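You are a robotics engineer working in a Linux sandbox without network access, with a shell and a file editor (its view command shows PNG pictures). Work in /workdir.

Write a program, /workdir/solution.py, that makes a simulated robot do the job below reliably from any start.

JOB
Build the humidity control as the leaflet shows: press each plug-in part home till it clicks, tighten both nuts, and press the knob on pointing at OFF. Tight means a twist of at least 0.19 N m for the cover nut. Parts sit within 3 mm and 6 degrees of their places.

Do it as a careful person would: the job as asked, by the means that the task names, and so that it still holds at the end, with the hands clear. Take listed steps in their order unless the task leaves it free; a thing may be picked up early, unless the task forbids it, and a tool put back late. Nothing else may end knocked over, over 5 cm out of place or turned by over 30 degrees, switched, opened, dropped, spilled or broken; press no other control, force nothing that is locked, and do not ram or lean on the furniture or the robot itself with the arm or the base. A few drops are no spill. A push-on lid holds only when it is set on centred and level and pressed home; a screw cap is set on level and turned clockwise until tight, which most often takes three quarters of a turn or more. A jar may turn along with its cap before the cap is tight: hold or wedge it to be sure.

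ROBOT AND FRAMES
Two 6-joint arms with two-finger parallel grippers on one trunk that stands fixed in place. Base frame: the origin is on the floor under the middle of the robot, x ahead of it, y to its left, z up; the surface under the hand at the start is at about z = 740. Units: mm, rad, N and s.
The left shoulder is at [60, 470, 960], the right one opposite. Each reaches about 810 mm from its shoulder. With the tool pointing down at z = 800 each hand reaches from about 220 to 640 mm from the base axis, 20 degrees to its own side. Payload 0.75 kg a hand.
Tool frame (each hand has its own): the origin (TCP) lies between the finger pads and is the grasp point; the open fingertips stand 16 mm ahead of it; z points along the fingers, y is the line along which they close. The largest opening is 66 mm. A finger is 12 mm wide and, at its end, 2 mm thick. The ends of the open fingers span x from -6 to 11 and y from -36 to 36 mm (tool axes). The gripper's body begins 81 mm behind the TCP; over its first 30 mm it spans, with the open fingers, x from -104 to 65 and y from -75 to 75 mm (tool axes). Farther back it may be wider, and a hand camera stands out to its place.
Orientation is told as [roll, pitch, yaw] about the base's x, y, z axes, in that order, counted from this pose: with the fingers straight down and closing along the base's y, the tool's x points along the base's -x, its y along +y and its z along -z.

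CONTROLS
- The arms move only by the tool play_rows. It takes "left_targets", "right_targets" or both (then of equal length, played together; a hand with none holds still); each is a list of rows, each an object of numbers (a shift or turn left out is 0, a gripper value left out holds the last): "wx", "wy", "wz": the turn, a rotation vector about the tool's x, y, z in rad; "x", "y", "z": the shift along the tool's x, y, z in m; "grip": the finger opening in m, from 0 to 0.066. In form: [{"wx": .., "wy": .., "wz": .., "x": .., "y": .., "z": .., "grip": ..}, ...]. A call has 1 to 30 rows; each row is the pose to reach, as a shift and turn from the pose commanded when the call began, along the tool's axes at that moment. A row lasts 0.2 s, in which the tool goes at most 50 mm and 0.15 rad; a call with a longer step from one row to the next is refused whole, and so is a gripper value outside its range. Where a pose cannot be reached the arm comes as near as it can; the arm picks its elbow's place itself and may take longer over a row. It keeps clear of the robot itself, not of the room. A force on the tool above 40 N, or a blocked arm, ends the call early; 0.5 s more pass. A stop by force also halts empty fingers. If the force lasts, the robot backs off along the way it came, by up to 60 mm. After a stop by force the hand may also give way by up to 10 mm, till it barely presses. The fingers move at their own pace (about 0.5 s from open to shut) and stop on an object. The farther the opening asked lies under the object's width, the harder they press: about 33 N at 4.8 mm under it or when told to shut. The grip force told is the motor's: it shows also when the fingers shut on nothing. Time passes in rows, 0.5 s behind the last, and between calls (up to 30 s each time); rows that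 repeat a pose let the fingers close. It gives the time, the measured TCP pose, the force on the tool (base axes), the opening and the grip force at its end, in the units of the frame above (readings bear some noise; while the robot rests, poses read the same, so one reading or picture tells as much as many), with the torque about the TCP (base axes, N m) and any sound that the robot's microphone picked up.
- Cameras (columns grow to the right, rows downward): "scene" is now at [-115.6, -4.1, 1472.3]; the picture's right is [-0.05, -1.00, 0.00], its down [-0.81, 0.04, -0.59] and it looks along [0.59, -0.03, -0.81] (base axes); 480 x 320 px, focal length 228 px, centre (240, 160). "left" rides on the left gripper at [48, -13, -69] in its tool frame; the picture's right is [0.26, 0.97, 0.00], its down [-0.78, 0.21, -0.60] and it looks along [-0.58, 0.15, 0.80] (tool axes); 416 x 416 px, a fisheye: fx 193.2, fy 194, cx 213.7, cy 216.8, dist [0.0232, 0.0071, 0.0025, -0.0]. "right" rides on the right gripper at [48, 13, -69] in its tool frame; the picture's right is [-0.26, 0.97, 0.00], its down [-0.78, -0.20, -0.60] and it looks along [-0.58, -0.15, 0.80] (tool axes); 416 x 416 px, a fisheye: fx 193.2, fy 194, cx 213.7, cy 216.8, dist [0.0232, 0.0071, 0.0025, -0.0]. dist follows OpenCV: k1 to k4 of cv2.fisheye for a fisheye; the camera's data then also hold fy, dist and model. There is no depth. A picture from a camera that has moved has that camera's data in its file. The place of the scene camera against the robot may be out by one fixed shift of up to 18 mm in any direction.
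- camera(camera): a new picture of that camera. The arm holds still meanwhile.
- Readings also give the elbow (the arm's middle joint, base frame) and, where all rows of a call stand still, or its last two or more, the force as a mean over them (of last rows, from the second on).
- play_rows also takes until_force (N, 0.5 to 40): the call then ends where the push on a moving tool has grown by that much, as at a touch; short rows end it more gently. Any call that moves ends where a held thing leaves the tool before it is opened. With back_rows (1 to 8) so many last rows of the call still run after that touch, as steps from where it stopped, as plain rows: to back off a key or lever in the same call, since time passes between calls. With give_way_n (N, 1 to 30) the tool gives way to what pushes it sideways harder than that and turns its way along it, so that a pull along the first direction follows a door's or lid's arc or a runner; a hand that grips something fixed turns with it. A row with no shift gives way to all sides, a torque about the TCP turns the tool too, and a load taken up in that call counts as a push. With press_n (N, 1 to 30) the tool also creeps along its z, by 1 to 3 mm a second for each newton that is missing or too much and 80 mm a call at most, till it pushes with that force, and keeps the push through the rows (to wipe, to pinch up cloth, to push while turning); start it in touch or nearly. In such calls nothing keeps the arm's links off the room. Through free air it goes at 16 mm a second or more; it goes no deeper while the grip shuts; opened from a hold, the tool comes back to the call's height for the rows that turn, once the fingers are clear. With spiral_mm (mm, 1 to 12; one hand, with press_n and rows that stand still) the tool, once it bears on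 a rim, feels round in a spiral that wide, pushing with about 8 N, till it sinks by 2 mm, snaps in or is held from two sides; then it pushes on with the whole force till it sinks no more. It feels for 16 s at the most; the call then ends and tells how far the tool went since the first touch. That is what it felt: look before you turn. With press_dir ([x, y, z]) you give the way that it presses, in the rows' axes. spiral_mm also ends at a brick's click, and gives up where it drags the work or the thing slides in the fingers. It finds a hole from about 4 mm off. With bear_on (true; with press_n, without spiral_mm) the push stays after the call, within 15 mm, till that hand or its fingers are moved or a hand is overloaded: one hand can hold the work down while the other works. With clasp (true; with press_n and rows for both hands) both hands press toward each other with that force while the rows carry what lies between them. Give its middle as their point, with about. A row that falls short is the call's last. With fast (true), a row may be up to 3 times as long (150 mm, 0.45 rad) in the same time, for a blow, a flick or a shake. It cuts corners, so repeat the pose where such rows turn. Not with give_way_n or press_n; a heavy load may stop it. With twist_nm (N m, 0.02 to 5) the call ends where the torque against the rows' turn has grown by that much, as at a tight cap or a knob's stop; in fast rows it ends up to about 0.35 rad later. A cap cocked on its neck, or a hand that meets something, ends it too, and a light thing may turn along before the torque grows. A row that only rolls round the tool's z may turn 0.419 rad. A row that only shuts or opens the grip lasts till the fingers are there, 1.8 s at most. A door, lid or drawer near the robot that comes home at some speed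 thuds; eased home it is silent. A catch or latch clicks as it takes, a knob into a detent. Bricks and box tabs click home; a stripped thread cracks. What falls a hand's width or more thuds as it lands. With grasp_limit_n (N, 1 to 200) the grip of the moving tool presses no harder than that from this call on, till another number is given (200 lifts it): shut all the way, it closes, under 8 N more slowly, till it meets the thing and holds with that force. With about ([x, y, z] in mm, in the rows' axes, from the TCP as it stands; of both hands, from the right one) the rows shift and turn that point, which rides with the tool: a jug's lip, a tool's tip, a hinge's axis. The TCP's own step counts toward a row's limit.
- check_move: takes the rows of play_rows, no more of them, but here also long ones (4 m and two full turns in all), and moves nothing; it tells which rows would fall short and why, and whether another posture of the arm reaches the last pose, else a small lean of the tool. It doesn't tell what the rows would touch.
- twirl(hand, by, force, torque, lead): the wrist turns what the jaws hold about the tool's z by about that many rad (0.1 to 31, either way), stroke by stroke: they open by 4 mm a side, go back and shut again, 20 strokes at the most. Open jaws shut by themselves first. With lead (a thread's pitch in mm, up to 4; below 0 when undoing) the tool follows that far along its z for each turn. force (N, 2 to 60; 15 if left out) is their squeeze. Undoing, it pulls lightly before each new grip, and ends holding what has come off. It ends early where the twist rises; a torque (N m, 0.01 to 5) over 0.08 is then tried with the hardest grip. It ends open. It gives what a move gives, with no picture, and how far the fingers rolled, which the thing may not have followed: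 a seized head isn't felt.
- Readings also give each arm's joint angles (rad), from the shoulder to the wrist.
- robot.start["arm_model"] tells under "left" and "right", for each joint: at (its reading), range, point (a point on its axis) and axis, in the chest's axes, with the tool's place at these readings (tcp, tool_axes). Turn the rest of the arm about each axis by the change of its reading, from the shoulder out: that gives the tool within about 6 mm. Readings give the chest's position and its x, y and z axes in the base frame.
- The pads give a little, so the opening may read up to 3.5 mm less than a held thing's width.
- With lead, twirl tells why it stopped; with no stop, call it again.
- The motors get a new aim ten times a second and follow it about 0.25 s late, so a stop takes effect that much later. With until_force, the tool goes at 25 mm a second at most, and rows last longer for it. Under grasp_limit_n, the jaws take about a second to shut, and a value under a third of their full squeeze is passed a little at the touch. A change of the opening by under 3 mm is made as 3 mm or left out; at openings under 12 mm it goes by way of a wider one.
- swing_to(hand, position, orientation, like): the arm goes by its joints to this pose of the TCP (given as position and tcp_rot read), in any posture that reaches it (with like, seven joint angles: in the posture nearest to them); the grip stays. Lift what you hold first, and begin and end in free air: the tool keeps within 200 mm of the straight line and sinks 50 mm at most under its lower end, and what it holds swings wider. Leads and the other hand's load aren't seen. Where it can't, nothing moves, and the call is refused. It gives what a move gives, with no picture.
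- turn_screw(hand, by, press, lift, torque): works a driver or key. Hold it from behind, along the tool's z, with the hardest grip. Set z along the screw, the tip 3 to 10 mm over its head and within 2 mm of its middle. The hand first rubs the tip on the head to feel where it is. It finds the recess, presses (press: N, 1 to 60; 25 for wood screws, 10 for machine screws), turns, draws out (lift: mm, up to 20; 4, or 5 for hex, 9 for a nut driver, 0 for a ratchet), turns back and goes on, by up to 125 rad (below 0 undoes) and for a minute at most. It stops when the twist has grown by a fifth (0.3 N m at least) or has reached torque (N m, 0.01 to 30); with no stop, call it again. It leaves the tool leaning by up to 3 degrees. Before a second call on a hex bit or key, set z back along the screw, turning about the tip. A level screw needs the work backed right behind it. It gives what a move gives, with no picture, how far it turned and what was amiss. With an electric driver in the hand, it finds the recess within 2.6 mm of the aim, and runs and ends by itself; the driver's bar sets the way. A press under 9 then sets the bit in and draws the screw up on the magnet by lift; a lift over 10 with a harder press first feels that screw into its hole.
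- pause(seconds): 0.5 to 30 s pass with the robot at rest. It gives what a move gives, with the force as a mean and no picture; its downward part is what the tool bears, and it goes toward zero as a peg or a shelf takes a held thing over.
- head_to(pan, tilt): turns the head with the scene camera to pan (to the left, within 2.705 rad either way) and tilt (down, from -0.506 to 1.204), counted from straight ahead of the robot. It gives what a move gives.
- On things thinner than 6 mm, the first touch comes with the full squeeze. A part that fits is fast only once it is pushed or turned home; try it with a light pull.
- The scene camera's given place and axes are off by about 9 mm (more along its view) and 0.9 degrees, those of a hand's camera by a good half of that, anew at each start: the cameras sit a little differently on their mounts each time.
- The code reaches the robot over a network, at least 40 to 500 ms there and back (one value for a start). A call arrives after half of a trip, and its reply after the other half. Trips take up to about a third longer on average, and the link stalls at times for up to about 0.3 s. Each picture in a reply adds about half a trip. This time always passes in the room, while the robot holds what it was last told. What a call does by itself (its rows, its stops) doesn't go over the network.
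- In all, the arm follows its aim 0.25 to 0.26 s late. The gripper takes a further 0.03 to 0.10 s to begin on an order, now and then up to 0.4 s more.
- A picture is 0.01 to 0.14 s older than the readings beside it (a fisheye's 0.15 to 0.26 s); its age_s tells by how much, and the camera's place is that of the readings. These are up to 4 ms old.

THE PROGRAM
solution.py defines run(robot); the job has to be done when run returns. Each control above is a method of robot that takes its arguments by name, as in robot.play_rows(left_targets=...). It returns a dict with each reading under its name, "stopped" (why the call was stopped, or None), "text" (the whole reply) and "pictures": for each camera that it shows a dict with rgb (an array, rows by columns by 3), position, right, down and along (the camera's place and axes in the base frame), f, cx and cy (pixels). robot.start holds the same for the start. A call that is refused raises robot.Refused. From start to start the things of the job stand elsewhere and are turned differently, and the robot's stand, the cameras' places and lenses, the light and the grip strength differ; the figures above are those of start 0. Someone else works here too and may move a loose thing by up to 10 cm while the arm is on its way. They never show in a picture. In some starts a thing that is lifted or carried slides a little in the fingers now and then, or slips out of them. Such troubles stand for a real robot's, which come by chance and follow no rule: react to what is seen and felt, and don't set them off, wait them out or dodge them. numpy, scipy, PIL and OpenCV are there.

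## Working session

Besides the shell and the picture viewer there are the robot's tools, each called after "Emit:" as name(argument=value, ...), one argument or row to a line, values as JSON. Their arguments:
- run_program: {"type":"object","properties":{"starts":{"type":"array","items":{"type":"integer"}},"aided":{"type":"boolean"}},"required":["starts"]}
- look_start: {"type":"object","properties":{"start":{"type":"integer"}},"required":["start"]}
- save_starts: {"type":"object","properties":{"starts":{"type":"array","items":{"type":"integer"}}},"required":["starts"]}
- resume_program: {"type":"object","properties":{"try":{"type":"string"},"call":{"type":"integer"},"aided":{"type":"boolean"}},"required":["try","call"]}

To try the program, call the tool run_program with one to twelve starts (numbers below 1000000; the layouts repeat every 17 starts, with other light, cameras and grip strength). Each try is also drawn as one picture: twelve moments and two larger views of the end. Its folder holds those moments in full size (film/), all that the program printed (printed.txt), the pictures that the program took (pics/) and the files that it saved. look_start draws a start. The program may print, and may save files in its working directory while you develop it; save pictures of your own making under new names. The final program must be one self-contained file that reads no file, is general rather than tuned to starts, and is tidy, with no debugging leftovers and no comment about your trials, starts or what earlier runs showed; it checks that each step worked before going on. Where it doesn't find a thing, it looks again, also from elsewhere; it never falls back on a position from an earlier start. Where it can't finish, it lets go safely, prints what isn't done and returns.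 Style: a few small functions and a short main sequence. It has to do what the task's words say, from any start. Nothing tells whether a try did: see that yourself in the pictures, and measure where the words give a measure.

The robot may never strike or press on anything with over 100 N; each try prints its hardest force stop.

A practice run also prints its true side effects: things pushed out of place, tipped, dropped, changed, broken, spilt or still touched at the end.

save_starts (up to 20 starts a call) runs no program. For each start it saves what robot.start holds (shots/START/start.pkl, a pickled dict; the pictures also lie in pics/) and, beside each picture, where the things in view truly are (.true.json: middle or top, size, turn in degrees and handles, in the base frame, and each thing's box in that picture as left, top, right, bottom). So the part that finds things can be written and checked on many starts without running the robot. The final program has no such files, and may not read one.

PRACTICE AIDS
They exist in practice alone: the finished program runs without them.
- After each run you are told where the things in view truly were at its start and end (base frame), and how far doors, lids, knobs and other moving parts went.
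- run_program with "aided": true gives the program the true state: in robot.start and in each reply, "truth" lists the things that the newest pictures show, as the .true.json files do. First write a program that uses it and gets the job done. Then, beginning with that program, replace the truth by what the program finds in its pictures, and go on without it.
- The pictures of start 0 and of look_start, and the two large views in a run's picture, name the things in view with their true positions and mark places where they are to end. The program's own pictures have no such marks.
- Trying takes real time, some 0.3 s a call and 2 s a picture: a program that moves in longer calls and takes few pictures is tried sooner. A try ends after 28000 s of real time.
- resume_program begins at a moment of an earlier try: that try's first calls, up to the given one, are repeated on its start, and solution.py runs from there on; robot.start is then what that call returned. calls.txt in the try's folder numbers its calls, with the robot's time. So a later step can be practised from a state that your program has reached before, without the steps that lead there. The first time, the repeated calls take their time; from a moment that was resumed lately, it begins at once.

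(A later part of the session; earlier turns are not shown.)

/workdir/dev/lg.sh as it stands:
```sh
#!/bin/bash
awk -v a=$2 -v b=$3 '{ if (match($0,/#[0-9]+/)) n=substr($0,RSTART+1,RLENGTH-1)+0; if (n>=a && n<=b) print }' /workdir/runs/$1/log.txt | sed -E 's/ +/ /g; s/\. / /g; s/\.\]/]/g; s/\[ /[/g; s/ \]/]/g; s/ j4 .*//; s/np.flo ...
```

Emit:
run_program(
  starts=[0,1,2,4,6,8,9,10,12,14],
)

```text
start 0: the program ran to its end; ended at 968 s after 612 calls; force stops 19, the hardest at 61 N; side effects: none; picture: runs/035_start0/film.png
truly, at the start (base frame, mm): circuit board middle [540.0, 295.0, 796.0], turned -90.0 degrees; control cover middle [599.0, -290.0, 781.0], turned 6.0 degrees; plug-in relay middle [330.0, 274.0, 763.0], turned 74.0 degrees; plug-in relay middle [403.0, 250.0, 763.0], turned 20.0 degrees; purple fuse middle [375.0, 185.0, 764.0], turned -90.0 degrees; red fuse middle [416.0, 403.0, 756.0], turned 2.0 degrees; humidity sensor middle [392.0, -7.0, 759.0], turned -146.0 degrees; green terminal plug middle [320.0, -180.0, 758.0], turned -120.0 degrees; orange terminal plug middle [340.0, -30.0, 758.0], turned 19.0 degrees; blue terminal plug middle [409.0, -249.0, 758.0], turned -117.0 degrees; grey terminal plug middle [404.0, -98.0, 758.0], turned 60.0 degrees; cover nut middle [424.0, -318.0, 758.0], turned 8.0 degrees; cover nut middle [276.0, -300.0, 746.0], turned 165.0 degrees; control knob middle [358.0, 70.0, 762.0], turned -96.0 degrees; control kit board middle [470.0, 40.0, 750.0], turned -90.0 degrees; control case middle [515.0, 40.0, 787.0], turned -90.0 degrees
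truly, at the end (base frame, mm): circuit board middle [520.0, 56.0, 826.0], turned -88.0 degrees; control cover middle [601.0, -292.0, 781.0], turned 6.0 degrees; plug-in relay middle [331.0, 273.0, 763.0], turned 74.0 degrees; plug-in relay middle [403.0, 249.0, 763.0], turned 20.0 degrees; purple fuse middle [376.0, 184.0, 764.0], turned -90.0 degrees; red fuse middle [418.0, 206.0, 756.0], turned -19.0 degrees; humidity sensor middle [393.0, -8.0, 759.0], turned -146.0 degrees; green terminal plug middle [320.0, -181.0, 758.0], turned -120.0 degrees; orange terminal plug middle [341.0, -31.0, 758.0], turned 19.0 degrees; blue terminal plug middle [409.0, -250.0, 758.0], turned -118.0 degrees; grey terminal plug middle [405.0, -99.0, 758.0], turned 60.0 degrees; cover nut middle [425.0, -319.0, 758.0], turned 8.0 degrees; cover nut middle [276.0, -300.0, 746.0], turned 165.0 degrees; control knob middle [359.0, 69.0, 762.0], turned -96.0 degrees

start 1: the program crashed; ended at 1018 s after 540 calls; force stops 10, the hardest at 45 N; side effects: none; picture: runs/035_start1/film.png
truly, at the start (base frame, mm): circuit board middle [540.0, 245.0, 796.0], turned -90.0 degrees; control cover middle [560.0, -345.0, 782.0], turned 4.0 degrees; plug-in relay middle [333.0, 289.0, 763.0], turned 163.0 degrees; plug-in relay middle [448.0, 144.0, 763.0], turned -54.0 degrees; purple fuse middle [355.0, 101.0, 756.0], turned 122.0 degrees; red fuse middle [348.0, -87.0, 756.0], turned -67.0 degrees; humidity sensor middle [411.0, 52.0, 759.0], turned -135.0 degrees; green terminal plug middle [337.0, -196.0, 758.0], turned -154.0 degrees; orange terminal plug middle [300.0, -7.0, 753.0], turned 49.0 degrees; blue terminal plug middle [331.0, -279.0,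 758.0], turned 139.0 degrees; grey terminal plug middle [404.0, -83.0, 758.0], turned -112.0 degrees; cover nut middle [415.0, -335.0, 758.0], turned -90.0 degrees; cover nut middle [362.0, -379.0, 758.0], turned 21.0 degrees; control knob middle [375.0, -10.0, 762.0], turned -20.0 degrees; control kit board middle [470.0, -10.0, 750.0], turned -90.0 degrees; control case middle [515.0, -10.0, 787.0], turned -90.0 degrees
truly, at the end (base frame, mm): circuit board middle [574.0, -31.0, 806.0], turned -46.0 degrees; control cover middle [560.0, -340.0, 782.0], turned 5.0 degrees; plug-in relay middle [320.0, 290.0, 763.0], turned 165.0 degrees; plug-in relay middle [438.0, 147.0, 763.0], turned -53.0 degrees; purple fuse middle [346.0, 102.0, 756.0], turned 124.0 degrees; red fuse middle [511.0, 3.0, 777.0], turned 57.0 degrees; humidity sensor middle [402.0, 55.0, 759.0], turned -134.0 degrees; green terminal plug middle [333.0, -194.0, 758.0], turned -153.0 degrees; orange terminal plug middle [288.0, -7.0, 752.0], turned 58.0 degrees; blue terminal plug middle [329.0, -278.0, 758.0], turned 140.0 degrees; grey terminal plug middle [397.0, -81.0, 758.0], turned -111.0 degrees; cover nut middle [414.0, -332.0, 758.0], turned -89.0 degrees; cover nut middle [362.0, -377.0, 758.0], turned 23.0 degrees; control knob middle [368.0, -8.0, 762.0], turned -19.0 degrees; control case middle [507.0, -6.0, 787.0], turned -89.0 degrees; control kit board middle [463.0, -6.0, 750.0], turned -89.0 degrees
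Traceback (most recent call last):
  File "/workdir/dev/x20.py", line 61, in run
    p=b.plug_ins[i]; print(p.name,persist(b,p,fit_plug_in)); checkpoint(b,p.name.replace(' ','_'))
                                  ~~~~~~~^^^^^^^^^^^^^^^^^
  File "/workdir/src/k_job.py", line 26, in persist
    bench.find(part, last)
    ~~~~~~~~~~^^^^^^^^^^^^
  File "/workdir/src/i_bench.py", line 248, in find
    self.recognise([part], self.views_of(apply(last, part.middle).clip((-220, -450, 0), (150, 450, 60)), 3), last)
    ~~~~~~~~~~~~~~^^^^^^^^^^^^^^^^^^^^^^^^^^^^^^^^^^^^^^^^^^^^^^^^^^^^^^^^^^^^^^^^^^^^^^^^^^^^^^^^^^^^^^^^^^^^^^^^
  File "/workdir/src/i_bench.py", line 214, in recognise
    fits, part.pose = detect(part, novelties, self.things(part), last), None
                      ~~~~~~^^^^^^^^^^^^^^^^^^^^^^^^^^^^^^^^^^^^^^^^^^
  File "/workdir/src/h_search.py", line 167, in detect
    guesses = [(place, flat) for place in likely_places(part, novelties, ground, 3) for flat in (True, False)[:1 + part.small]]
                                          ~~~~~~~~~~~~~^^^^^^^^^^^^^^^^^^^^^^^^^^^^
  File "/workdir/src/h_search.py", line 85, in likely_places
    evidence, seen = np.maximum(found[:, 0], np.minimum(found[:, -1], 0)).sum(0)
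                                ~~~~~^^^^^^
IndexError: too many indices for array: array is 1-dimensional, but 2 were indexed

start 2: the program ran to its end; ended at 1422 s after 815 calls; force stops 15, the hardest at 49 N; side effects: none; picture: runs/035_start2/film.png
truly, at the start (base frame, mm): circuit board middle [590.0, 195.0, 796.0], turned -90.0 degrees; control cover middle [557.0, -296.0, 783.0], turned -90.0 degrees; plug-in relay middle [486.0, 129.0, 763.0], turned 50.0 degrees; plug-in relay middle [501.0, 251.0, 763.0], turned -92.0 degrees; purple fuse middle [429.0, 51.0, 756.0], turned -180.0 degrees; red fuse middle [373.0, 207.0, 756.0], turned -33.0 degrees; humidity sensor middle [449.0, -3.0, 759.0], turned -45.0 degrees; green terminal plug middle [389.0, -237.0, 758.0], turned -90.0 degrees; orange terminal plug middle [369.0, -93.0, 758.0], turned -172.0 degrees; blue terminal plug middle [412.0, -354.0, 758.0], turned -23.0 degrees; grey terminal plug middle [377.0, -129.0, 758.0], turned -5.0 degrees; cover nut middle [455.0, -406.0, 758.0], turned -113.0 degrees; cover nut middle [405.0, -385.0, 758.0], turned -90.0 degrees; control knob middle [425.0, -60.0, 762.0], turned -20.0 degrees; control kit board middle [520.0, -60.0, 750.0], turned -90.0 degrees; control case middle [565.0, -60.0, 787.0], turned -90.0 degrees
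truly, at the end (base frame, mm): circuit board middle [566.0, -77.0, 830.0], turned -89.0 degrees; control cover middle [558.0, -296.0, 783.0], turned -90.0 degrees; plug-in relay middle [487.0, 129.0, 763.0], turned 50.0 degrees; plug-in relay middle [502.0, 251.0, 763.0], turned -92.0 degrees; purple fuse middle [430.0, 51.0, 756.0], turned -180.0 degrees; red fuse middle [390.0, -287.0, 764.0], turned -134.0 degrees; humidity sensor middle [449.0, -3.0, 759.0], turned -45.0 degrees; green terminal plug middle [386.0, -237.0, 758.0], turned -98.0 degrees; orange terminal plug middle [370.0, -93.0, 758.0], turned -172.0 degrees; blue terminal plug middle [413.0, -354.0, 758.0], turned -23.0 degrees; grey terminal plug middle [378.0, -129.0, 758.0], turned -5.0 degrees; cover nut middle [456.0, -406.0, 758.0], turned -113.0 degrees; control knob middle [426.0, -60.0, 762.0], turned -20.0 degrees

start 4: the program ran to its end; ended at 2503 s after 1472 calls; force stops 46, the hardest at 50 N; side effects: none; picture: runs/035_start4/film.png
truly, at the start (base frame, mm): circuit board middle [540.0, 195.0, 796.0], turned -90.0 degrees; control cover middle [540.0, -315.0, 783.0], turned -90.0 degrees; plug-in relay middle [378.0, 304.0, 763.0], turned 33.0 degrees; plug-in relay middle [645.0, 213.0, 757.0], turned -7.0 degrees; purple fuse middle [436.0, 68.0, 756.0], turned 12.0 degrees; red fuse middle [444.0, 170.0, 756.0], turned -133.0 degrees; humidity sensor middle [404.0, 30.0, 759.0], turned -79.0 degrees; green terminal plug middle [340.0, -203.0, 758.0], turned 173.0 degrees; orange terminal plug middle [327.0, -92.0, 758.0], turned -95.0 degrees; blue terminal plug middle [314.0, -320.0, 758.0], turned 18.0 degrees; grey terminal plug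 middle [333.0, -155.0, 758.0], turned 123.0 degrees; cover nut middle [430.0, -418.0, 758.0], turned 25.0 degrees; cover nut middle [313.0, -416.0, 758.0], turned -122.0 degrees; control knob middle [375.0, -60.0, 762.0], turned -20.0 degrees; control case middle [515.0, -60.0, 787.0], turned -90.0 degrees; control kit board middle [470.0, -60.0, 750.0], turned -90.0 degrees
truly, at the end (base frame, mm): circuit board middle [515.0, -61.0, 800.0], turned -90.0 degrees; control cover middle [540.0, -316.0, 783.0], turned -90.0 degrees; plug-in relay middle [551.0, -66.0, 786.0], turned -90.0 degrees; plug-in relay middle [654.0, 212.0, 751.0], turned 175.0 degrees; purple fuse middle [436.0, 67.0, 756.0], turned 12.0 degrees; red fuse middle [513.0, -32.0, 781.0], turned 88.0 degrees; humidity sensor middle [511.0, -109.0, 784.0], turned 89.0 degrees; green terminal plug middle [340.0, -204.0, 758.0], turned 172.0 degrees; orange terminal plug middle [472.0, -41.0, 782.0], turned 91.0 degrees; blue terminal plug middle [314.0, -321.0, 758.0], turned 18.0 degrees; grey terminal plug middle [333.0, -156.0, 758.0], turned 123.0 degrees; cover nut middle [430.0, -419.0, 758.0], turned 25.0 degrees; cover nut middle [313.0, -417.0, 758.0], turned -122.0 degrees; control knob middle [375.0, -61.0, 762.0], turned -20.0 degrees

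start 6: the program ran to its end; ended at 840 s after 494 calls; force stops 17, the hardest at 43 N; side effects: none; picture: runs/035_start6/film.png
truly, at the start (base frame, mm): circuit board middle [540.0, 295.0, 796.0], turned -90.0 degrees; control cover middle [564.0, -245.0, 783.0], turned 88.0 degrees; plug-in relay middle [428.0, 451.0, 754.0], turned 80.0 degrees; plug-in relay middle [452.0, 204.0, 763.0], turned 77.0 degrees; purple fuse middle [355.0, 170.0, 756.0], turned 1.0 degrees; red fuse middle [293.0, 239.0, 744.0], turned 50.0 degrees; humidity sensor middle [409.0, -14.0, 759.0], turned 36.0 degrees; green terminal plug middle [314.0, -168.0, 758.0], turned 180.0 degrees; orange terminal plug middle [342.0, -55.0, 758.0], turned -47.0 degrees; blue terminal plug middle [313.0, -208.0, 758.0], turned -98.0 degrees; grey terminal plug middle [375.0, -100.0, 765.0], turned -90.0 degrees; cover nut middle [404.0, -315.0, 758.0], turned 28.0 degrees; cover nut middle [359.0, -250.0, 758.0], turned 149.0 degrees; control knob middle [375.0, 40.0, 762.0], turned -20.0 degrees; control kit board middle [470.0, 40.0, 750.0], turned -90.0 degrees; control case middle [515.0, 40.0, 787.0], turned -90.0 degrees
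truly, at the end (base frame, mm): circuit board middle [370.0, 393.0, 800.0], turned -148.0 degrees; control cover middle [565.0, -246.0, 783.0], turned 88.0 degrees; plug-in relay middle [453.0, 203.0, 763.0], turned 80.0 degrees; purple fuse middle [357.0, 169.0, 756.0], turned 1.0 degrees; red fuse middle [428.0, 328.0, 756.0], turned 176.0 degrees; humidity sensor middle [411.0, -15.0, 759.0], turned 36.0 degrees; green terminal plug middle [316.0, -169.0, 758.0], turned 180.0 degrees; orange terminal plug middle [344.0, -56.0, 758.0], turned -47.0 degrees; blue terminal plug middle [315.0, -209.0, 758.0], turned -99.0 degrees; grey terminal plug middle [377.0, -101.0, 765.0], turned -90.0 degrees; cover nut middle [360.0, -251.0, 758.0], turned 149.0 degrees; control knob middle [377.0, 39.0, 762.0], turned -20.0 degrees

start 8: the program ran to its end; ended at 1100 s after 628 calls; force stops 17, the hardest at 44 N; side effects: none; picture: runs/035_start8/film.png
truly, at the start (base frame, mm): circuit board middle [540.0, 195.0, 796.0], turned -90.0 degrees; control cover middle [526.0, -391.0, 783.0], turned 94.0 degrees; plug-in relay middle [413.0, 163.0, 763.0], turned -70.0 degrees; plug-in relay middle [331.0, 53.0, 763.0], turned 56.0 degrees; purple fuse middle [375.0, 85.0, 764.0], turned -90.0 degrees; red fuse middle [642.0, 200.0, 750.0], turned 24.0 degrees; humidity sensor middle [411.0, 41.0, 759.0], turned 115.0 degrees; green terminal plug middle [321.0, -239.0, 758.0], turned -80.0 degrees; orange terminal plug middle [399.0, -156.0, 758.0], turned -101.0 degrees; blue terminal plug middle [313.0, -330.0, 758.0], turned 33.0 degrees; grey terminal plug middle [375.0, -200.0, 765.0], turned -90.0 degrees; cover nut middle [415.0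, -385.0, 758.0], turned -90.0 degrees; cover nut middle [304.0, -451.0, 752.0], turned 116.0 degrees; control knob middle [398.0, -55.0, 762.0], turned -54.0 degrees; control kit board middle [470.0, -60.0, 750.0], turned -90.0 degrees; control case middle [515.0, -60.0, 787.0], turned -90.0 degrees
truly, at the end (base frame, mm): circuit board middle [519.0, -75.0, 826.0], turned -92.0 degrees; control cover middle [527.0, -390.0, 783.0], turned 94.0 degrees; plug-in relay middle [413.0, 163.0, 763.0], turned -71.0 degrees; plug-in relay middle [332.0, 53.0, 763.0], turned 56.0 degrees; purple fuse middle [375.0, 86.0, 764.0], turned -90.0 degrees; red fuse middle [354.0, -405.0, 756.0], turned -15.0 degrees; humidity sensor middle [412.0, 41.0, 759.0], turned 115.0 degrees; green terminal plug middle [322.0, -239.0, 758.0], turned -80.0 degrees; orange terminal plug middle [400.0, -155.0, 758.0], turned -101.0 degrees; blue terminal plug middle [313.0, -330.0, 758.0], turned 33.0 degrees; grey terminal plug middle [375.0, -199.0, 765.0], turned -90.0 degrees; cover nut middle [304.0, -451.0, 752.0], turned 116.0 degrees; control knob middle [398.0, -54.0, 762.0], turned -54.0 degrees

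start 9: the program ran to its end; ended at 2902 s after 1425 calls; force stops 28, the hardest at 47 N; side effects: none; picture: runs/035_start9/film.png
truly, at the start (base frame, mm): circuit board middle [540.0, 295.0, 796.0], turned -90.0 degrees; control cover middle [555.0, -228.0, 783.0], turned 2.0 degrees; plug-in relay middle [420.0, 406.0, 763.0], turned 19.0 degrees; plug-in relay middle [428.0, 246.0, 763.0], turned -111.0 degrees; purple fuse middle [426.0, 54.0, 756.0], turned 89.0 degrees; red fuse middle [344.0, 377.0, 756.0], turned 84.0 degrees; humidity sensor middle [356.0, 161.0, 759.0], turned 45.0 degrees; green terminal plug middle [316.0, -157.0, 758.0], turned 73.0 degrees; orange terminal plug middle [343.0, -45.0, 758.0], turned -15.0 degrees; blue terminal plug middle [321.0, -258.0, 758.0], turned -12.0 degrees; grey terminal plug middle [400.0, -109.0, 758.0], turned 177.0 degrees; cover nut middle [311.0, -314.0, 758.0], turned -155.0 degrees; control knob middle [365.0, 17.0, 762.0], turned 101.0 degrees; control kit board middle [470.0, 40.0, 750.0], turned -90.0 degrees; control case middle [515.0, 40.0, 787.0], turned -90.0 degrees
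truly, at the end (base frame, mm): circuit board middle [421.0, 360.0, 783.0], turned -26.0 degrees; control cover middle [555.0, -228.0, 783.0], turned 2.0 degrees; purple fuse middle [426.0, 54.0, 756.0], turned 89.0 degrees; green terminal plug middle [315.0, -157.0, 758.0], turned 73.0 degrees; orange terminal plug middle [469.0, 63.0, 762.0], turned 90.0 degrees; blue terminal plug middle [320.0, -257.0, 758.0], turned -12.0 degrees; grey terminal plug middle [400.0, -109.0, 758.0], turned 177.0 degrees; cover nut middle [311.0, -314.0, 758.0], turned -155.0 degrees; control knob middle [365.0, 17.0, 762.0], turned 101.0 degrees

start 10: the program crashed; ended at 1785 s after 1033 calls; force stops 18, the hardest at 46 N; side effects: none; picture: runs/035_start10/film.png
truly, at the start (base frame, mm): circuit board middle [540.0, 245.0, 796.0], turned -90.0 degrees; control cover middle [529.0, -389.0, 783.0], turned 91.0 degrees; plug-in relay middle [430.0, 358.0, 763.0], turned 36.0 degrees; plug-in relay middle [413.0, 227.0, 763.0], turned 86.0 degrees; purple fuse middle [416.0, 58.0, 756.0], turned -54.0 degrees; red fuse middle [295.0, 255.0, 744.0], turned -45.0 degrees; humidity sensor middle [422.0, 105.0, 759.0], turned 57.0 degrees; green terminal plug middle [325.0, -207.0, 758.0], turned 57.0 degrees; orange terminal plug middle [335.0, -64.0, 758.0], turned -67.0 degrees; blue terminal plug middle [375.0, -270.0, 765.0], turned -90.0 degrees; grey terminal plug middle [375.0, -150.0, 765.0], turned -90.0 degrees; cover nut middle [415.0, -335.0, 758.0], turned -90.0 degrees; cover nut middle [300.0, -399.0, 747.0], turned -43.0 degrees; control knob middle [387.0, -3.0, 762.0], turned 75.0 degrees; control kit board middle [470.0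, -10.0, 750.0], turned -90.0 degrees; control case middle [515.0, -10.0, 787.0], turned -90.0 degrees
truly, at the end (base frame, mm): circuit board middle [432.0, 8.0, 807.0], turned -60.0 degrees; control cover middle [529.0, -389.0, 783.0], turned 91.0 degrees; plug-in relay middle [429.0, 359.0, 763.0], turned 40.0 degrees; plug-in relay middle [543.0, -2.0, 767.0], turned 101.0 degrees; red fuse middle [414.0, 33.0, 788.0], turned 122.0 degrees; humidity sensor middle [358.0, -356.0, 768.0], turned -128.0 degrees; green terminal plug middle [325.0, -207.0, 758.0], turned 57.0 degrees; orange terminal plug middle [335.0, -64.0, 758.0], turned -67.0 degrees; blue terminal plug middle [375.0, -270.0, 765.0], turned -90.0 degrees; grey terminal plug middle [375.0, -150.0, 765.0], turned -90.0 degrees; cover nut middle [300.0, -399.0, 747.0], turned -43.0 degrees; control knob middle [387.0, -3.0, 762.0], turned 75.0 degrees; control case middle [516.0, -10.0, 787.0], turned -90.0 degrees; control kit board middle [470.0, -10.0, 750.0], turned -90.0 degrees; humidity control leaflet middle [769.0, 101.0, 873.0], turned -95.0 degrees
Traceback (most recent call last):
  File "/workdir/dev/x20.py", line 61, in run
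    p=b.plug_ins[i]; print(p.name,persist(b,p,fit_plug_in)); checkpoint(b,p.name.replace(' ','_'))
                                  ~~~~~~~^^^^^^^^^^^^^^^^^
  File "/workdir/src/k_job.py", line 26, in persist
    bench.find(part, last)
    ~~~~~~~~~~^^^^^^^^^^^^
  File "/workdir/src/i_bench.py", line 248, in find
    self.recognise([part], self.views_of(apply(last, part.middle).clip((-220, -450, 0), (150, 450, 60)), 3), last)
    ~~~~~~~~~~~~~~^^^^^^^^^^^^^^^^^^^^^^^^^^^^^^^^^^^^^^^^^^^^^^^^^^^^^^^^^^^^^^^^^^^^^^^^^^^^^^^^^^^^^^^^^^^^^^^^
  File "/workdir/src/i_bench.py", line 214, in recognise
    fits, part.pose = detect(part, novelties, self.things(part), last), None
                      ~~~~~~^^^^^^^^^^^^^^^^^^^^^^^^^^^^^^^^^^^^^^^^^^
  File "/workdir/src/h_search.py", line 167, in detect
    guesses = [(place, flat) for place in likely_places(part, novelties, ground, 3) for flat in (True, False)[:1 + part.small]]
                                          ~~~~~~~~~~~~~^^^^^^^^^^^^^^^^^^^^^^^^^^^^
  File "/workdir/src/h_search.py", line 85, in likely_places
    evidence, seen = np.maximum(found[:, 0], np.minimum(found[:, -1], 0)).sum(0)
                                ~~~~~^^^^^^
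IndexError: too many indices for array: array is 1-dimensional, but 2 were indexed

start 12: the program ran to its end; ended at 778 s after 391 calls; force stops 7, the hardest at 47 N; side effects: hs pcb is still touched; picture: runs/035_start12/film.png
truly, at the start (base frame, mm): circuit board middle [540.0, 295.0, 796.0], turned -90.0 degrees; control cover middle [540.0, -215.0, 783.0], turned -90.0 degrees; plug-in relay middle [293.0, 440.0, 754.0], turned 143.0 degrees; plug-in relay middle [327.0, 120.0, 763.0], turned 107.0 degrees; purple fuse middle [394.0, 173.0, 764.0], turned -8.0 degrees; red fuse middle [330.0, 22.0, 756.0], turned -44.0 degrees; humidity sensor middle [428.0, 175.0, 759.0], turned 92.0 degrees; green terminal plug middle [375.0, -160.0, 765.0], turned -90.0 degrees; orange terminal plug middle [344.0, -35.0, 758.0], turned -118.0 degrees; blue terminal plug middle [339.0, -231.0, 758.0], turned 64.0 degrees; grey terminal plug middle [343.0, -104.0, 758.0], turned 119.0 degrees; cover nut middle [406.0, -316.0, 758.0], turned -97.0 degrees; cover nut middle [312.0, -310.0, 758.0], turned -96.0 degrees; control knob middle [375.0, 40.0, 762.0], turned -20.0 degrees; control kit board middle [470.0, 40.0, 750.0], turned -90.0 degrees; control case middle [515.0, 40.0, 787.0], turned -90.0 degrees
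truly, at the end (base frame, mm): circuit board middle [518.0, 51.0, 849.0], turned -135.0 degrees; control cover middle [541.0, -217.0, 783.0], turned -90.0 degrees; plug-in relay middle [293.0, 440.0, 754.0], turned 143.0 degrees; plug-in relay middle [329.0, 119.0, 763.0], turned 107.0 degrees; purple fuse middle [395.0, 175.0, 764.0], turned 20.0 degrees; red fuse middle [332.0, 20.0, 756.0], turned -44.0 degrees; humidity sensor middle [419.0, 189.0, 759.0], turned 110.0 degrees; green terminal plug middle [376.0, -162.0, 765.0], turned -90.0 degrees; orange terminal plug middle [345.0, -37.0, 758.0], turned -118.0 degrees; blue terminal plug middle [341.0, -233.0, 758.0], turned 64.0 degrees; grey terminal plug middle [345.0, -106.0, 758.0], turned 119.0 degrees; cover nut middle [313.0, -312.0, 758.0], turned -96.0 degrees; control knob middle [377.0, 38.0, 762.0], turned -20.0 degrees; control case middle [549.0, 109.0, 793.0], turned -63.0 degrees; control kit board middle [472.0, 38.0, 750.0], turned -90.0 degrees; humidity control leaflet middle [789.0, 16.0, 873.0], turned -87.0 degrees

start 14: the program ran to its end; ended at 1553 s after 584 calls; force stops 0; side effects: none; picture: runs/035_start14/film.png
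truly, at the start (base frame, mm): circuit board middle [540.0, 295.0, 796.0], turned -90.0 degrees; control cover middle [556.0, -290.0, 783.0], turned -64.0 degrees; plug-in relay middle [620.0, 161.0, 763.0], turned -31.0 degrees; plug-in relay middle [320.0, 127.0, 763.0], turned -175.0 degrees; purple fuse middle [455.0, 168.0, 756.0], turned 129.0 degrees; red fuse middle [418.0, 274.0, 756.0], turned 17.0 degrees; humidity sensor middle [417.0, 141.0, 759.0], turned 22.0 degrees; green terminal plug middle [334.0, -132.0, 758.0], turned -124.0 degrees; orange terminal plug middle [346.0, -85.0, 758.0], turned -99.0 degrees; blue terminal plug middle [333.0, -207.0, 758.0], turned 24.0 degrees; grey terminal plug middle [375.0, -100.0, 765.0], turned -90.0 degrees; cover nut middle [414.0, -350.0, 749.0], turned -178.0 degrees; cover nut middle [324.0, -277.0, 758.0], turned 169.0 degrees; control knob middle [381.0, 9.0, 762.0], turned 1.0 degrees; control kit board middle [470.0, 40.0, 750.0], turned -90.0 degrees; control case middle [515.0, 40.0, 787.0], turned -90.0 degrees
truly, at the end (base frame, mm): circuit board middle [526.0, 226.0, 821.0], turned -93.0 degrees; control cover middle [556.0, -290.0, 783.0], turned -64.0 degrees; plug-in relay middle [620.0, 161.0, 763.0], turned -31.0 degrees; plug-in relay middle [320.0, 127.0, 763.0], turned -175.0 degrees; purple fuse middle [455.0, 168.0, 756.0], turned 129.0 degrees; red fuse middle [418.0, 274.0, 756.0], turned 17.0 degrees; humidity sensor middle [417.0, 141.0, 759.0], turned 22.0 degrees; green terminal plug middle [334.0, -132.0, 758.0], turned -124.0 degrees; orange terminal plug middle [346.0, -85.0, 758.0], turned -99.0 degrees; blue terminal plug middle [333.0, -207.0, 758.0], turned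 24.0 degrees; grey terminal plug middle [375.0, -100.0, 765.0], turned -90.0 degrees; cover nut middle [414.0, -350.0, 749.0], turned -178.0 degrees; cover nut middle [324.0, -277.0, 758.0], turned 169.0 degrees; control knob middle [381.0, 9.0, 762.0], turned 1.0 degrees; control kit board middle [470.0, 40.0, 750.0], turned -90.0 degrees; control case middle [515.0, 40.0, 787.0], turned -90.0 degrees
```

```bash
cd /workdir; for s in 0 1 2 4 6 8 9 10 12 14; do echo "== $s"; grep -E "^TRIAL|^STUCK|^[a-z ]+: " runs/035_start$s/log.txt | sed -E 's/ +/ /g; s/\[ /[/g; s/ \]/]/g; s/\. / /g; s/\.\]/]/g; s/TRIAL //' | awk -v s=$s '{ if (s==4) {if (NR<=48) print} else if (NR<=4) print}' | cut -c1-150; done
```

```text
== 0
131 red_fuse l 59 D [0 0] [-1.4 0.8 5.6 -0.1 0.4 0.1] [-9.6 10.1 -1.5] [-9.6 10 -1.6 -1.3 -2.4 0.8] 0 0 1 0.77
152 red_fuse l 56 B [0 0] [-0.6 1.2 6.8 0.1 0 0.2] [0.8 1.7 5.4] [1.7 0.5 5.4 1.6 0.2 -1.4] 0 30 39 0.76
170 red_fuse l 57 E [-1 1.1] [0.3 1.3 10.1 -0.2 0 -0.2] [3.4 -1.9 0.1] [3.3 -1.9 0.1 -0.5 -0.8 -0.6] 1 0 2 0.76
191 red_fuse l 58 E [-0 -0] [0.3 0.6 6.9 -0.1 0.1 0.2] [1.3 -0.2 -0.3] [2.6 -0.3 -0.5 -0.2 -1.8 1.2] 0 30 39 0.35
== 1
132 red_fuse r 47 C [0 -0] [0.4 -1.4 7.2 -0.2 0 -0.2] [-1.3 -0.5 3.1] [-1.2 -0.8 -0.7 -0.5 -0.2 -0.2] 1 20 20 0.91
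154 red_fuse r 51 D [0.8 1.3] [1.2 1.3 7 0.5 0 -0.1] [-2 2 -0.4] [-2.4 1.7 -9.1 -0.1 -3.9 -0.5] 0 38 36 0.76
178 red_fuse r 44 A [0.4 -1.4] [-0.4 -0 7.6 0 -0.1 0.4] [-0.9 0.3 2.2] [-0.8 0.7 -0.8 0.1 -0.2 0.7] 0 38 41 0.73
199 red_fuse r 41 B [0 0] [-0.3 0.5 8.4 -0.1 -0.1 0.1] [1.6 2.5 9.6] [0.4 1.8 -1.3 0.6 1.4 0] 0 38 34 0.75
== 2
162 red_fuse r 51 B [0 -0] [-0.1 0.8 8.4 -0.1 0 0.2] [-0.6 4.6 5.9] [-0.4 4.7 6 0.1 0.3 0.9] 0 0 5 0.82
179 red_fuse r 53 D [0 0] [-0.5 -0.2 6.5 0.2 0.2 -0.3] [-3.4 -0 2.6] [-2.7 0.4 0.6 3.6 -2 1.2] 1 20 24 0.78
198 red_fuse r 67 C [0 -0] [-2.7 2.1 6.3 0.1 0.4 0.2] [-5.2 1.5 -4.5] [-5.1 1.2 -4.9 0.1 1.8 0.5] 0 0 8 0.42
221 red_fuse r 54 A [0.6 -1.4] [1.1 -1.3 9 0.3 -0.2 -0.3] [1 -0.7 1.8] [1.6 -0.5 -3.6 0.8 0.6 0.5] 0 38 0 0.41
== 4
141 red_fuse l 47 A [-0 0] [-0 -0.2 7.1 -0.2 -0.1 0.2] [-0.2 0.1 4.6] [-0.3 0.3 -0.3 -0 -0.1 -0.1] 1 20 23 0.64
STUCK
188 sensor r 46 D [0.7 -1.3] [0.4 0.5 7.4 0.3 -0.1 0.2] [-3 1.4 0.6] [-1.7 1.5 -1.2 1.4 -1.4 -0.1] 1 30 38 0.89
205 sensor r 46 B [-1.2 0.9] [-1.5 1.2 6.8 0.1 0.1 0] [-1.8 1.2 1.4] [-1.7 2.1 -0.9 0.9 0.8 0.1] 0 30 39 0.84
228 sensor r 45 B [0 -0] [-1 1.1 9.8 -0.3 0 0.2] [-0.4 2.5 9] [-3.3 1.5 -1.4 1.9 2 0.1] 0 38 40 0.83
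250 sensor r 54 E [-0 0] [-1.9 2.1 7.7 0.3 0.2 0.1] [2.6 1.3 -0.9] [2.4 1.8 -1.6 1.2 -6.2 0.5] 0 30 -1 0.86
273 sensor r 52 D [-0 -0] [-0.6 1 10.1 0.3 0 0.2] [-1.2 1 0.1] [-0.9 1.9 -2.5 1.3 -1.5 -0.8] 0 30 -1 0.84
293 sensor r 47 A [0 0] [0.8 1 8 0.2 -0.2 0.1] [1 1.2 7.3] [-1.8 1.5 -3 2.1 1.3 0.3] 0 38 40 0.84
315 sensor r 45 C [0 0] [-0 1.6 11.8 0.4 -0.2 0] [-1.2 2.6 5.6] [-3.3 0.9 -1.7 1.5 1.6 -0.1] 0 38 37 0.83
337 sensor r 47 A [1.5 0.1] [-0.3 2.7 7.6 0.1 0 0.4] [-0.1 1.9 6.6] [-2.7 1.3 -1.1 0.8 1.7 -0.2] 0 38 40 0.83
359 sensor r 47 C [1 1.1] [-0.8 3 5.9 -0 0.2 0] [-1.7 2.6 4.1] [-2.4 1.8 -1 0.4 2.4 0.4] 0 38 0 0.84
382 sensor r 52 E [1.4 0.5] [-0 2.6 8.1 0.1 -0.3 0.1] [1.1 1.5 -1.2] [1.1 1.8 -1.4 1.2 -3.1 1.8] 0 30 2 0.83
sensor: the sensor did not click
sensor: the sensor did not click
sensor: the sensor did not click
sensor: the right arm was stopped: stopped in row 4 (right hand): the force on the tool passed its limit at 40 N (the readings are from after the stop
sensor: the sensor did not click
sensor: the sensor did not click
sensor: the right arm was stopped: stopped in row 10 (right hand): the force on the tool passed its limit at 40 N (the readings are from after the sto
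sensor: the sensor did not click
sensor: the right arm was stopped: stopped in row 7 (right hand): the force on the tool passed its limit at 43 N (the readings are from after the stop
sensor: the sensor did not click
998 first_relay r 38 B [1.2 0.9] [1.9 0.5 8.3 -0.1 0 0.1] [2.5 1.5 4.4] [20.1 13.1 65.7 5.4 -6.5 2] 0 38 38 0.85
first relay: the right arm was stopped: stopped in row 2 (right hand): the force on the tool passed its limit at 40 N (the readings are from after the
first relay: the right arm was stopped: stopped in row 1 (right hand): the force on the tool passed its limit at 40 N (the readings are from after the
1102 first_relay r 21 A [0 -0] [0.2 0.4 7.9 0.2 -0.2 0.2] [-0.7 0.3 3.4] [-1 -0.2 -1.5 0.4 -0 0.3] 1 20 19 0.67
1127 first_relay r 21 B [0 0] [-0.5 -0.7 6.3 -0.1 0.1 -0.1] [-0.3 -2 1.1] [-2.7 -1.3 -1.3 -0.5 0.2 0.4] 0 38 40 0.69
1146 first_relay r 21 C [-0.2 1.5] [-0.7 1.4 8.5 0 -0.2 0.1] [-1.2 0.8 4.2] [-3.9 -1 -1.6 0.6 0.1 0.2] 0 30 27 0.77
1166 first_relay r 21 C [0 0] [-0.5 0.5 8.8 0.1 -0 0.1] [-2 0.4 2.6] [-3.6 -1.4 -1.5 1 0.6 -0.1] 0 38 35 0.75
1187 first_relay r 22 E [0 0] [-0.6 0.8 9.9 0.1 -0.2 -0.1] [0.8 0.5 0.1] [-1 0.1 -2.5 -0.2 -0.5 1.1] 0 38 1 0.74
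STUCK
1238 orange_plug r 52 D [-1.5 0.2] [0.9 0.1 11.6 0.3 -0.4 -0.1] [-2 0.7 -1.9] [-1.9 0.7 -1.6 0.7 -1.8 0.2] 1 0 2 0.79
1263 orange_plug r 53 E [-1.4 0.4] [-2 0 5.9 -0.2 0.2 0] [-2.7 0.6 -0.2] [-1.6 1.5 -1.9 1.1 -2.2 -2] 0 38 -1 0.71
1284 orange_plug r 55 D [0 -0] [-0.4 1.2 11.7 0.3 -0.1 0.2] [-2.7 -0.8 -1.3] [-2.4 0.5 -2.2 3.7 -1.7 4.1] 0 30 0 0.71
1304 orange_plug r 50 C [-0.5 -1.4] [-0.9 -0.2 9.2 0.5 -0 0.4] [-1.2 1.4 5.9] [-2.3 1.3 -3.4 2.9 2.9 0.9] 0 38 39 0.67
1325 orange_plug r 49 C [-0 0] [0 1.6 10.5 0.5 -0.2 0.1] [-0.8 2.9 6.3] [-2 1.8 -2.6 1.7 2.6 -0.1] 0 38 39 0.71
1345 orange_plug r 49 B [0 -0] [-0 2 10 0.2 -0.3 0.4] [-0.4 2.8 8.7] [-2.1 1.2 -1.7 1.8 1.7 0] 0 38 -2 0.72
1365 orange_plug r 49 A [1.3 -0.7] [-0.2 0.7 9.4 0.1 0.2 -0] [-0.1 0.8 8.2] [-2.3 0 -2 1.6 2.4 -0.6] 0 38 0 0.72
1385 orange_plug r 53 E [-0 0] [-0 1.7 10.4 0.3 -0.1 0.1] [-2.9 0.3 -1.9] [-1.8 1.2 -1.8 1.9 -2.1 2.2] 0 30 1 0.71
1405 orange_plug r 49 A [-0 -0] [-0.5 0.3 7.8 -0 -0.1 -0.2] [-0.4 0.3 6.2] [-2.4 0.3 -1.8 1.8 2.1 -0.4] 0 38 -1 0.72
1425 orange_plug r 50 B [-0.4 -1.5] [-0.9 -0.2 7.7 -0.3 -0.2 0.4] [-1.1 1.4 7.1] [-2.7 0.1 -2 1.8 1.7 0.5] 0 38 0 0.74
orange plug: the right arm was stopped: stopped in row 2 (right hand): the force on the tool passed its limit at 40 N (the readings are from after the
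== 6
red fuse: the left arm was stopped: stopped in row 2 (left hand): the force on the tool passed its limit at 40 N (the readings are from after the stop
red fuse: the left arm was stopped: stopped in row 1 (left hand): the force on the tool passed its limit at 40 N (the readings are from after the stop
201 red_fuse l 43 C [0 0] [-0.2 0.2 8.1 -0.4 -0.2 0.1] [0.7 0.3 3.5] [0.2 0.7 0.6 0.4 -0.4 -1.4] 1 20 23 0.68
223 red_fuse l 47 D [0 -0] [-0.6 -0.8 6.6 -0 0.1 -0.2] [-1.8 0.5 1.4] [-1.2 -0.3 0.7 -1.5 -3.2 -2.9] 0 38 41 0.41
== 8
161 red_fuse l 44 B [-1.4 0.4] [-1.3 1.5 5.4 0.3 -0 -0.3] [-0.3 1.3 3] [-0.2 1.6 -0.4 0.6 -0.3 -0.7] 1 10 13 0.82
185 red_fuse l 45 E [0.3 1.5] [-0.6 0.9 6.8 -0.2 0.3 -0.3] [1.4 -0.1 -1.9] [0.7 -0.2 -1.8 -1.9 -0.2 -1.8] 0 38 3 0.76
204 red_fuse l 43 C [0 -0] [0.1 0.1 7.6 0.2 -0.1 -0.1] [0.3 1.1 5.4] [0.1 1.6 -0.1 1.2 -0.8 -0.6] 0 38 32 0.76
226 red_fuse l 42 A [-1.4 -0.4] [-0.5 0.3 6.8 -0.1 -0.2 0.2] [-0.4 0.6 6.5] [0.1 1.7 -1.5 1.1 -0.6 0] 0 38 31 0.79
== 9
124 red_fuse l 54 A [1.5 -0.2] [1.5 -0.1 7.6 -0 0.3 -0] [1.7 -0 4.5] [1.5 -0 -0.5 -0.1 1.1 -0.2] 1 20 24 0.81
142 red_fuse l 54 A [-0 0] [-0.2 -0.3 7.3 0.3 0.1 0.1] [-0.6 0.1 1.2] [-0.4 -0.4 -1.8 -0.3 1.2 0.4] 0 38 -2 0.36
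163 red_fuse l 53 C [-1.3 0.7] [-0.7 0.5 7.6 0.1 -0 0.1] [1.2 0.3 5.9] [-0.2 0.5 -2.1 -0.4 1.7 -0.8] 0 38 39 0.39
184 red_fuse l 61 B [0 0] [-1.1 -1.3 7 -0.4 0.3 0.2] [-1.6 -1.9 4.8] [-2.4 -0.9 -8.3 0.5 3.8 -1.7] 0 38 44 0.36
== 10
128 red_fuse l 48 C [0 0] [-0.4 -0.4 6.9 -0.2 -0 0] [1.6 -0.7 2.8] [2.3 0.3 -3.2 -0.2 0.1 -0.8] 1 20 20 0.79
151 red_fuse l 55 B [-0 0] [-1.8 0.2 5.1 0.2 0.2 0] [-1.6 0.4 2.8] [0 -0.1 0.8 -0.8 0.7 -0] 0 38 39 0.57
173 red_fuse l 53 B [-0.4 -1.4] [0.3 -1.1 9 -0.2 0.2 0.2] [1.4 -0.7 7.3] [0.3 -0.7 0.2 -0.8 2.1 -0.6] 0 38 38 0.65
red fuse: the left arm was stopped: stopped in row 2 (left hand): the force on the tool passed its limit at 44 N (the readings are from after the stop
== 12
circuit board: the left arm was stopped: stopped in row 20 (left hand): the arm was blocked; the commanded pose is now the measured one
circuit board: the left arm was stopped: stopped in row 20 (left hand): the force on the tool passed its limit at 42 N (the readings are from after th
circuit board: the circuit board did not go down
circuit board: the left arm was stopped: stopped in row 6 (left hand): the force on the tool passed its limit at 42 N (the readings are from after the
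== 14
circuit board: the left arm was stopped: stopped in row 10 (left hand): the held thing left the tool; the commanded pose is now the measured one
circuit board: the circuit board is nowhere to be seen
circuit board: the circuit board is nowhere to be seen
circuit board: the circuit board is nowhere to be seen
```

```bash
cd /workdir; head -c 1500 runs/035_start12/log.txt; echo; sed -n '40,100p' runs/035_start12/calls.txt | cut -c1-110; ls runs/035_start12/film runs/035_start12/pics | head -60 | tr '\n' ' '
```

```text
   #60 row 20 (left hand): the arm was blocked {} None
circuit board: the left arm was stopped: stopped in row 20 (left hand): the arm was blocked; the commanded pose is now the measured one
   #90 row 20 (left hand): the force on the tool passed its limit at 42 N (the readings are from after the stop) {} None
circuit board: the left arm was stopped: stopped in row 20 (left hand): the force on the tool passed its limit at 42 N (the readings are from after the stop); the commanded pose is now the measured one
   #122 row 3 (left hand): it sank and bears again, or is held from two sides {'the left went': [-5.1, -0.9, -7.3]} [-4.56, -0.84, 10.72]
   #127 row 3 (left hand): it sank and bears again, or is held from two sides {'the left went': [-7.6, -0.4, -6.7]} [-0.77, -2.5, 9.54]
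   #135  {'the left went': [2.9, 5.4, -1.4]} [-0.6, 0.05, 10.19]
   #138  {'the left went': [0.3, -1.0, -2.1]} [-1.1, 0.87, 9.5]
circuit board: the circuit board did not go down
   #167  {'the left went': [-9.7, 7.3, -1.9]} [-1.47, 3.5, 9.24]
   #172  {'the left went': [-6.9, 7.3, -2.1]} [-3.94, 5.4, 13.59]
   #176 row 6 (left hand): the force on the tool passed its limit at 42 N (the readings are from after the stop) {} None
circuit board: the left arm was stopped: stopped in row 6 (left hand): the force on the tool passed its limit at 42 N (the readings are from after the stop); the commanded pose is now the measured one
   #196  {'the left went': [1.6, -0.5, -0.1]} [-2.62, 4.02, 8.57]
   #201  {'the 
40 79.8 s camera
41 82.3 s play_rows
42 83.3 s play_rows
43 83.5 s camera
44 87.5 s play_rows
45 88.5 s play_rows
46 88.8 s camera
47 123.7 s play_rows
48 129.2 s play_rows
49 130.4 s play_rows
50 130.7 s camera
51 132.6 s play_rows
52 133.9 s play_rows
53 134.8 s play_rows
54 135.8 s play_rows
55 136.8 s play_rows
56 138.1 s play_rows
57 139.7 s play_rows
58 141.6 s play_rows
59 141.9 s camera
60 147.6 s play_rows
61 148.6 s swing_to
62 150.0 s play_rows
63 151.7 s play_rows
64 156.9 s play_rows
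65 157.9 s play_rows
66 158.1 s camera
67 165.1 s play_rows
68 166.7 s play_rows
69 167.6 s play_rows
70 167.9 s camera
71 174.9 s play_rows
72 179.4 s play_rows
73 180.4 s play_rows
74 180.7 s camera
75 185.5 s play_rows
76 186.6 s play_rows
77 186.9 s camera
78 188.9 s play_rows
79 190.2 s play_rows
80 191.4 s play_rows
81 192.3 s play_rows
82 193.3 s play_rows
83 194.3 s play_rows
84 195.2 s play_rows
85 196.2 s play_rows
86 197.6 s play_rows
87 199.2 s play_rows
88 201.2 s play_rows
89 201.4 s camera
90 207.2 s play_rows
91 208.2 s swing_to
92 209.8 s play_rows
93 214.8 s play_rows
94 215.8 s play_rows
95 216.1 s camera
96 218.0 s play_rows
97 219.1 s play_rows
98 220.3 s play_rows
99 221.4 s play_rows
100 222.4 s play_rows
runs/035_start12/film: 00_0s.png 01_27s.png 02_61s.png 03_84s.png 04_138s.png 05_179s.png 06_240s.png 07_311s.png 08_387s.png 09_478s.png 10_641s.png 11_778s.png  runs/035_start12/pics: 000_left.json 000_left.png 000_right.json 000_right.png 000_scene.json 000_scene.png 007_left.json 007_left.png 011_left.json 011_left.png 015_left.json 015_left.png 019_left.json 019_left.png 023_left.json 023_left.png 027_left.json 027_left.png 031_left.json 031_left.png 036_right.json 036_right.png 040_right.json 040_right.png 044_right.json 044_right.png 048_right.json 048_right.png 052_right.json 052_right.png 055_right.json 055_right.png 059_right.json 059_right.png 066_left.json 066_left.png 076_left.json 076_left.png 085_left.json 085_left.png 090_left.json 090_left.png 095_left.json 095_left.png 098_left.json 
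```

View /workdir/runs/035_start12/film.png

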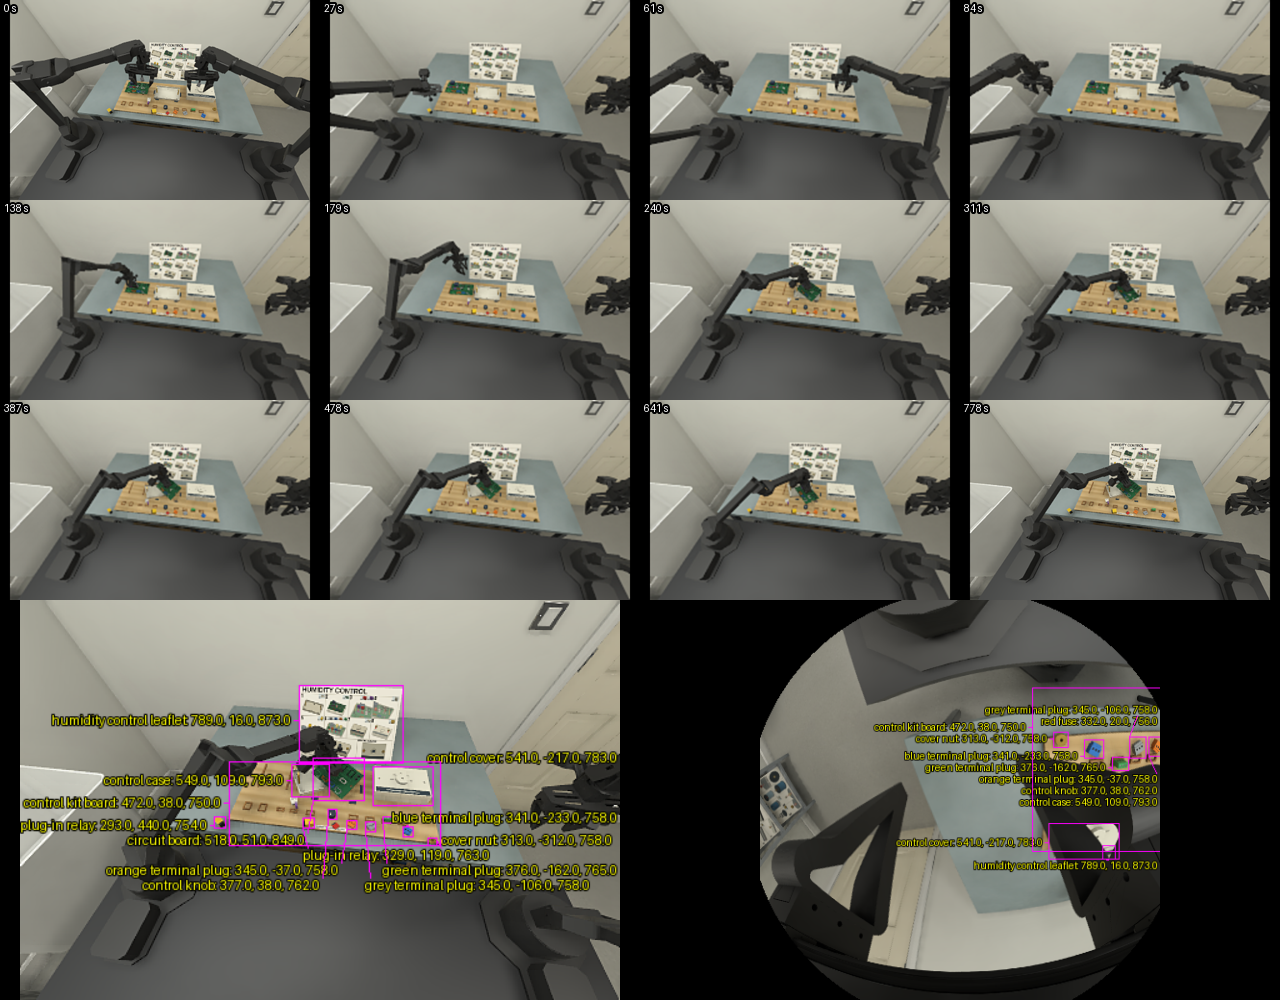

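```bash
cd /workdir; ls runs/035_start12/pics/*.png | xargs -n1 basename | tr '\n' ' '; python - <<'E'
import cv2,numpy as np
d='runs/035_start12/'
import glob
fs=sorted(glob.glob(d+'pics/*_left.png'))[8:16]
ims=[cv2.resize(cv2.imread(f),(330,330)) for f in fs]
for im,f in zip(ims,fs): cv2.putText(im,f[-12:-4],(4,14),0,.5,(0,255,255))
cv2.imwrite('v/a.png',np.vstack([np.hstack(ims[:4]),np.hstack(ims[4:])]))
E
sed -n '1,3p' runs/035_start12/calls.txt; ls runs/035_start12
```

```text
000_left.png 000_right.png 000_scene.png 007_left.png 011_left.png 015_left.png 019_left.png 023_left.png 027_left.png 031_left.png 036_right.png 040_right.png 044_right.png 048_right.png 052_right.png 055_right.png 059_right.png 066_left.png 076_left.png 085_left.png 090_left.png 095_left.png 098_left.png 112_left.png 119_left.png 126_left.png 128_left.png 133_left.png 137_left.png 175_left.png 181_left.png 183_left.png 187_left.png 191_left.png 215_left.png 217_left.png 219_left.png 223_left.png 225_left.png 251_left.png 258_left.png 261_left.png 264_left.png 266_left.png 282_left.png 283_left.png 287_left.png 290_left.png 294_left.png 318_left.png 321_left.png 324_left.png 328_left.png 331_left.png 362_left.png 369_left.png 372_left.png 375_left.png 380_left.png 405_left.png 409_left.png 411_left.png 413_left.png 417_left.png 1 1.6 s swing_to
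2 3.1 s swing_to
3 7.5 s play_rows
calls.txt
film
film.png
log.txt
pics
printed.txt
solution.py
```

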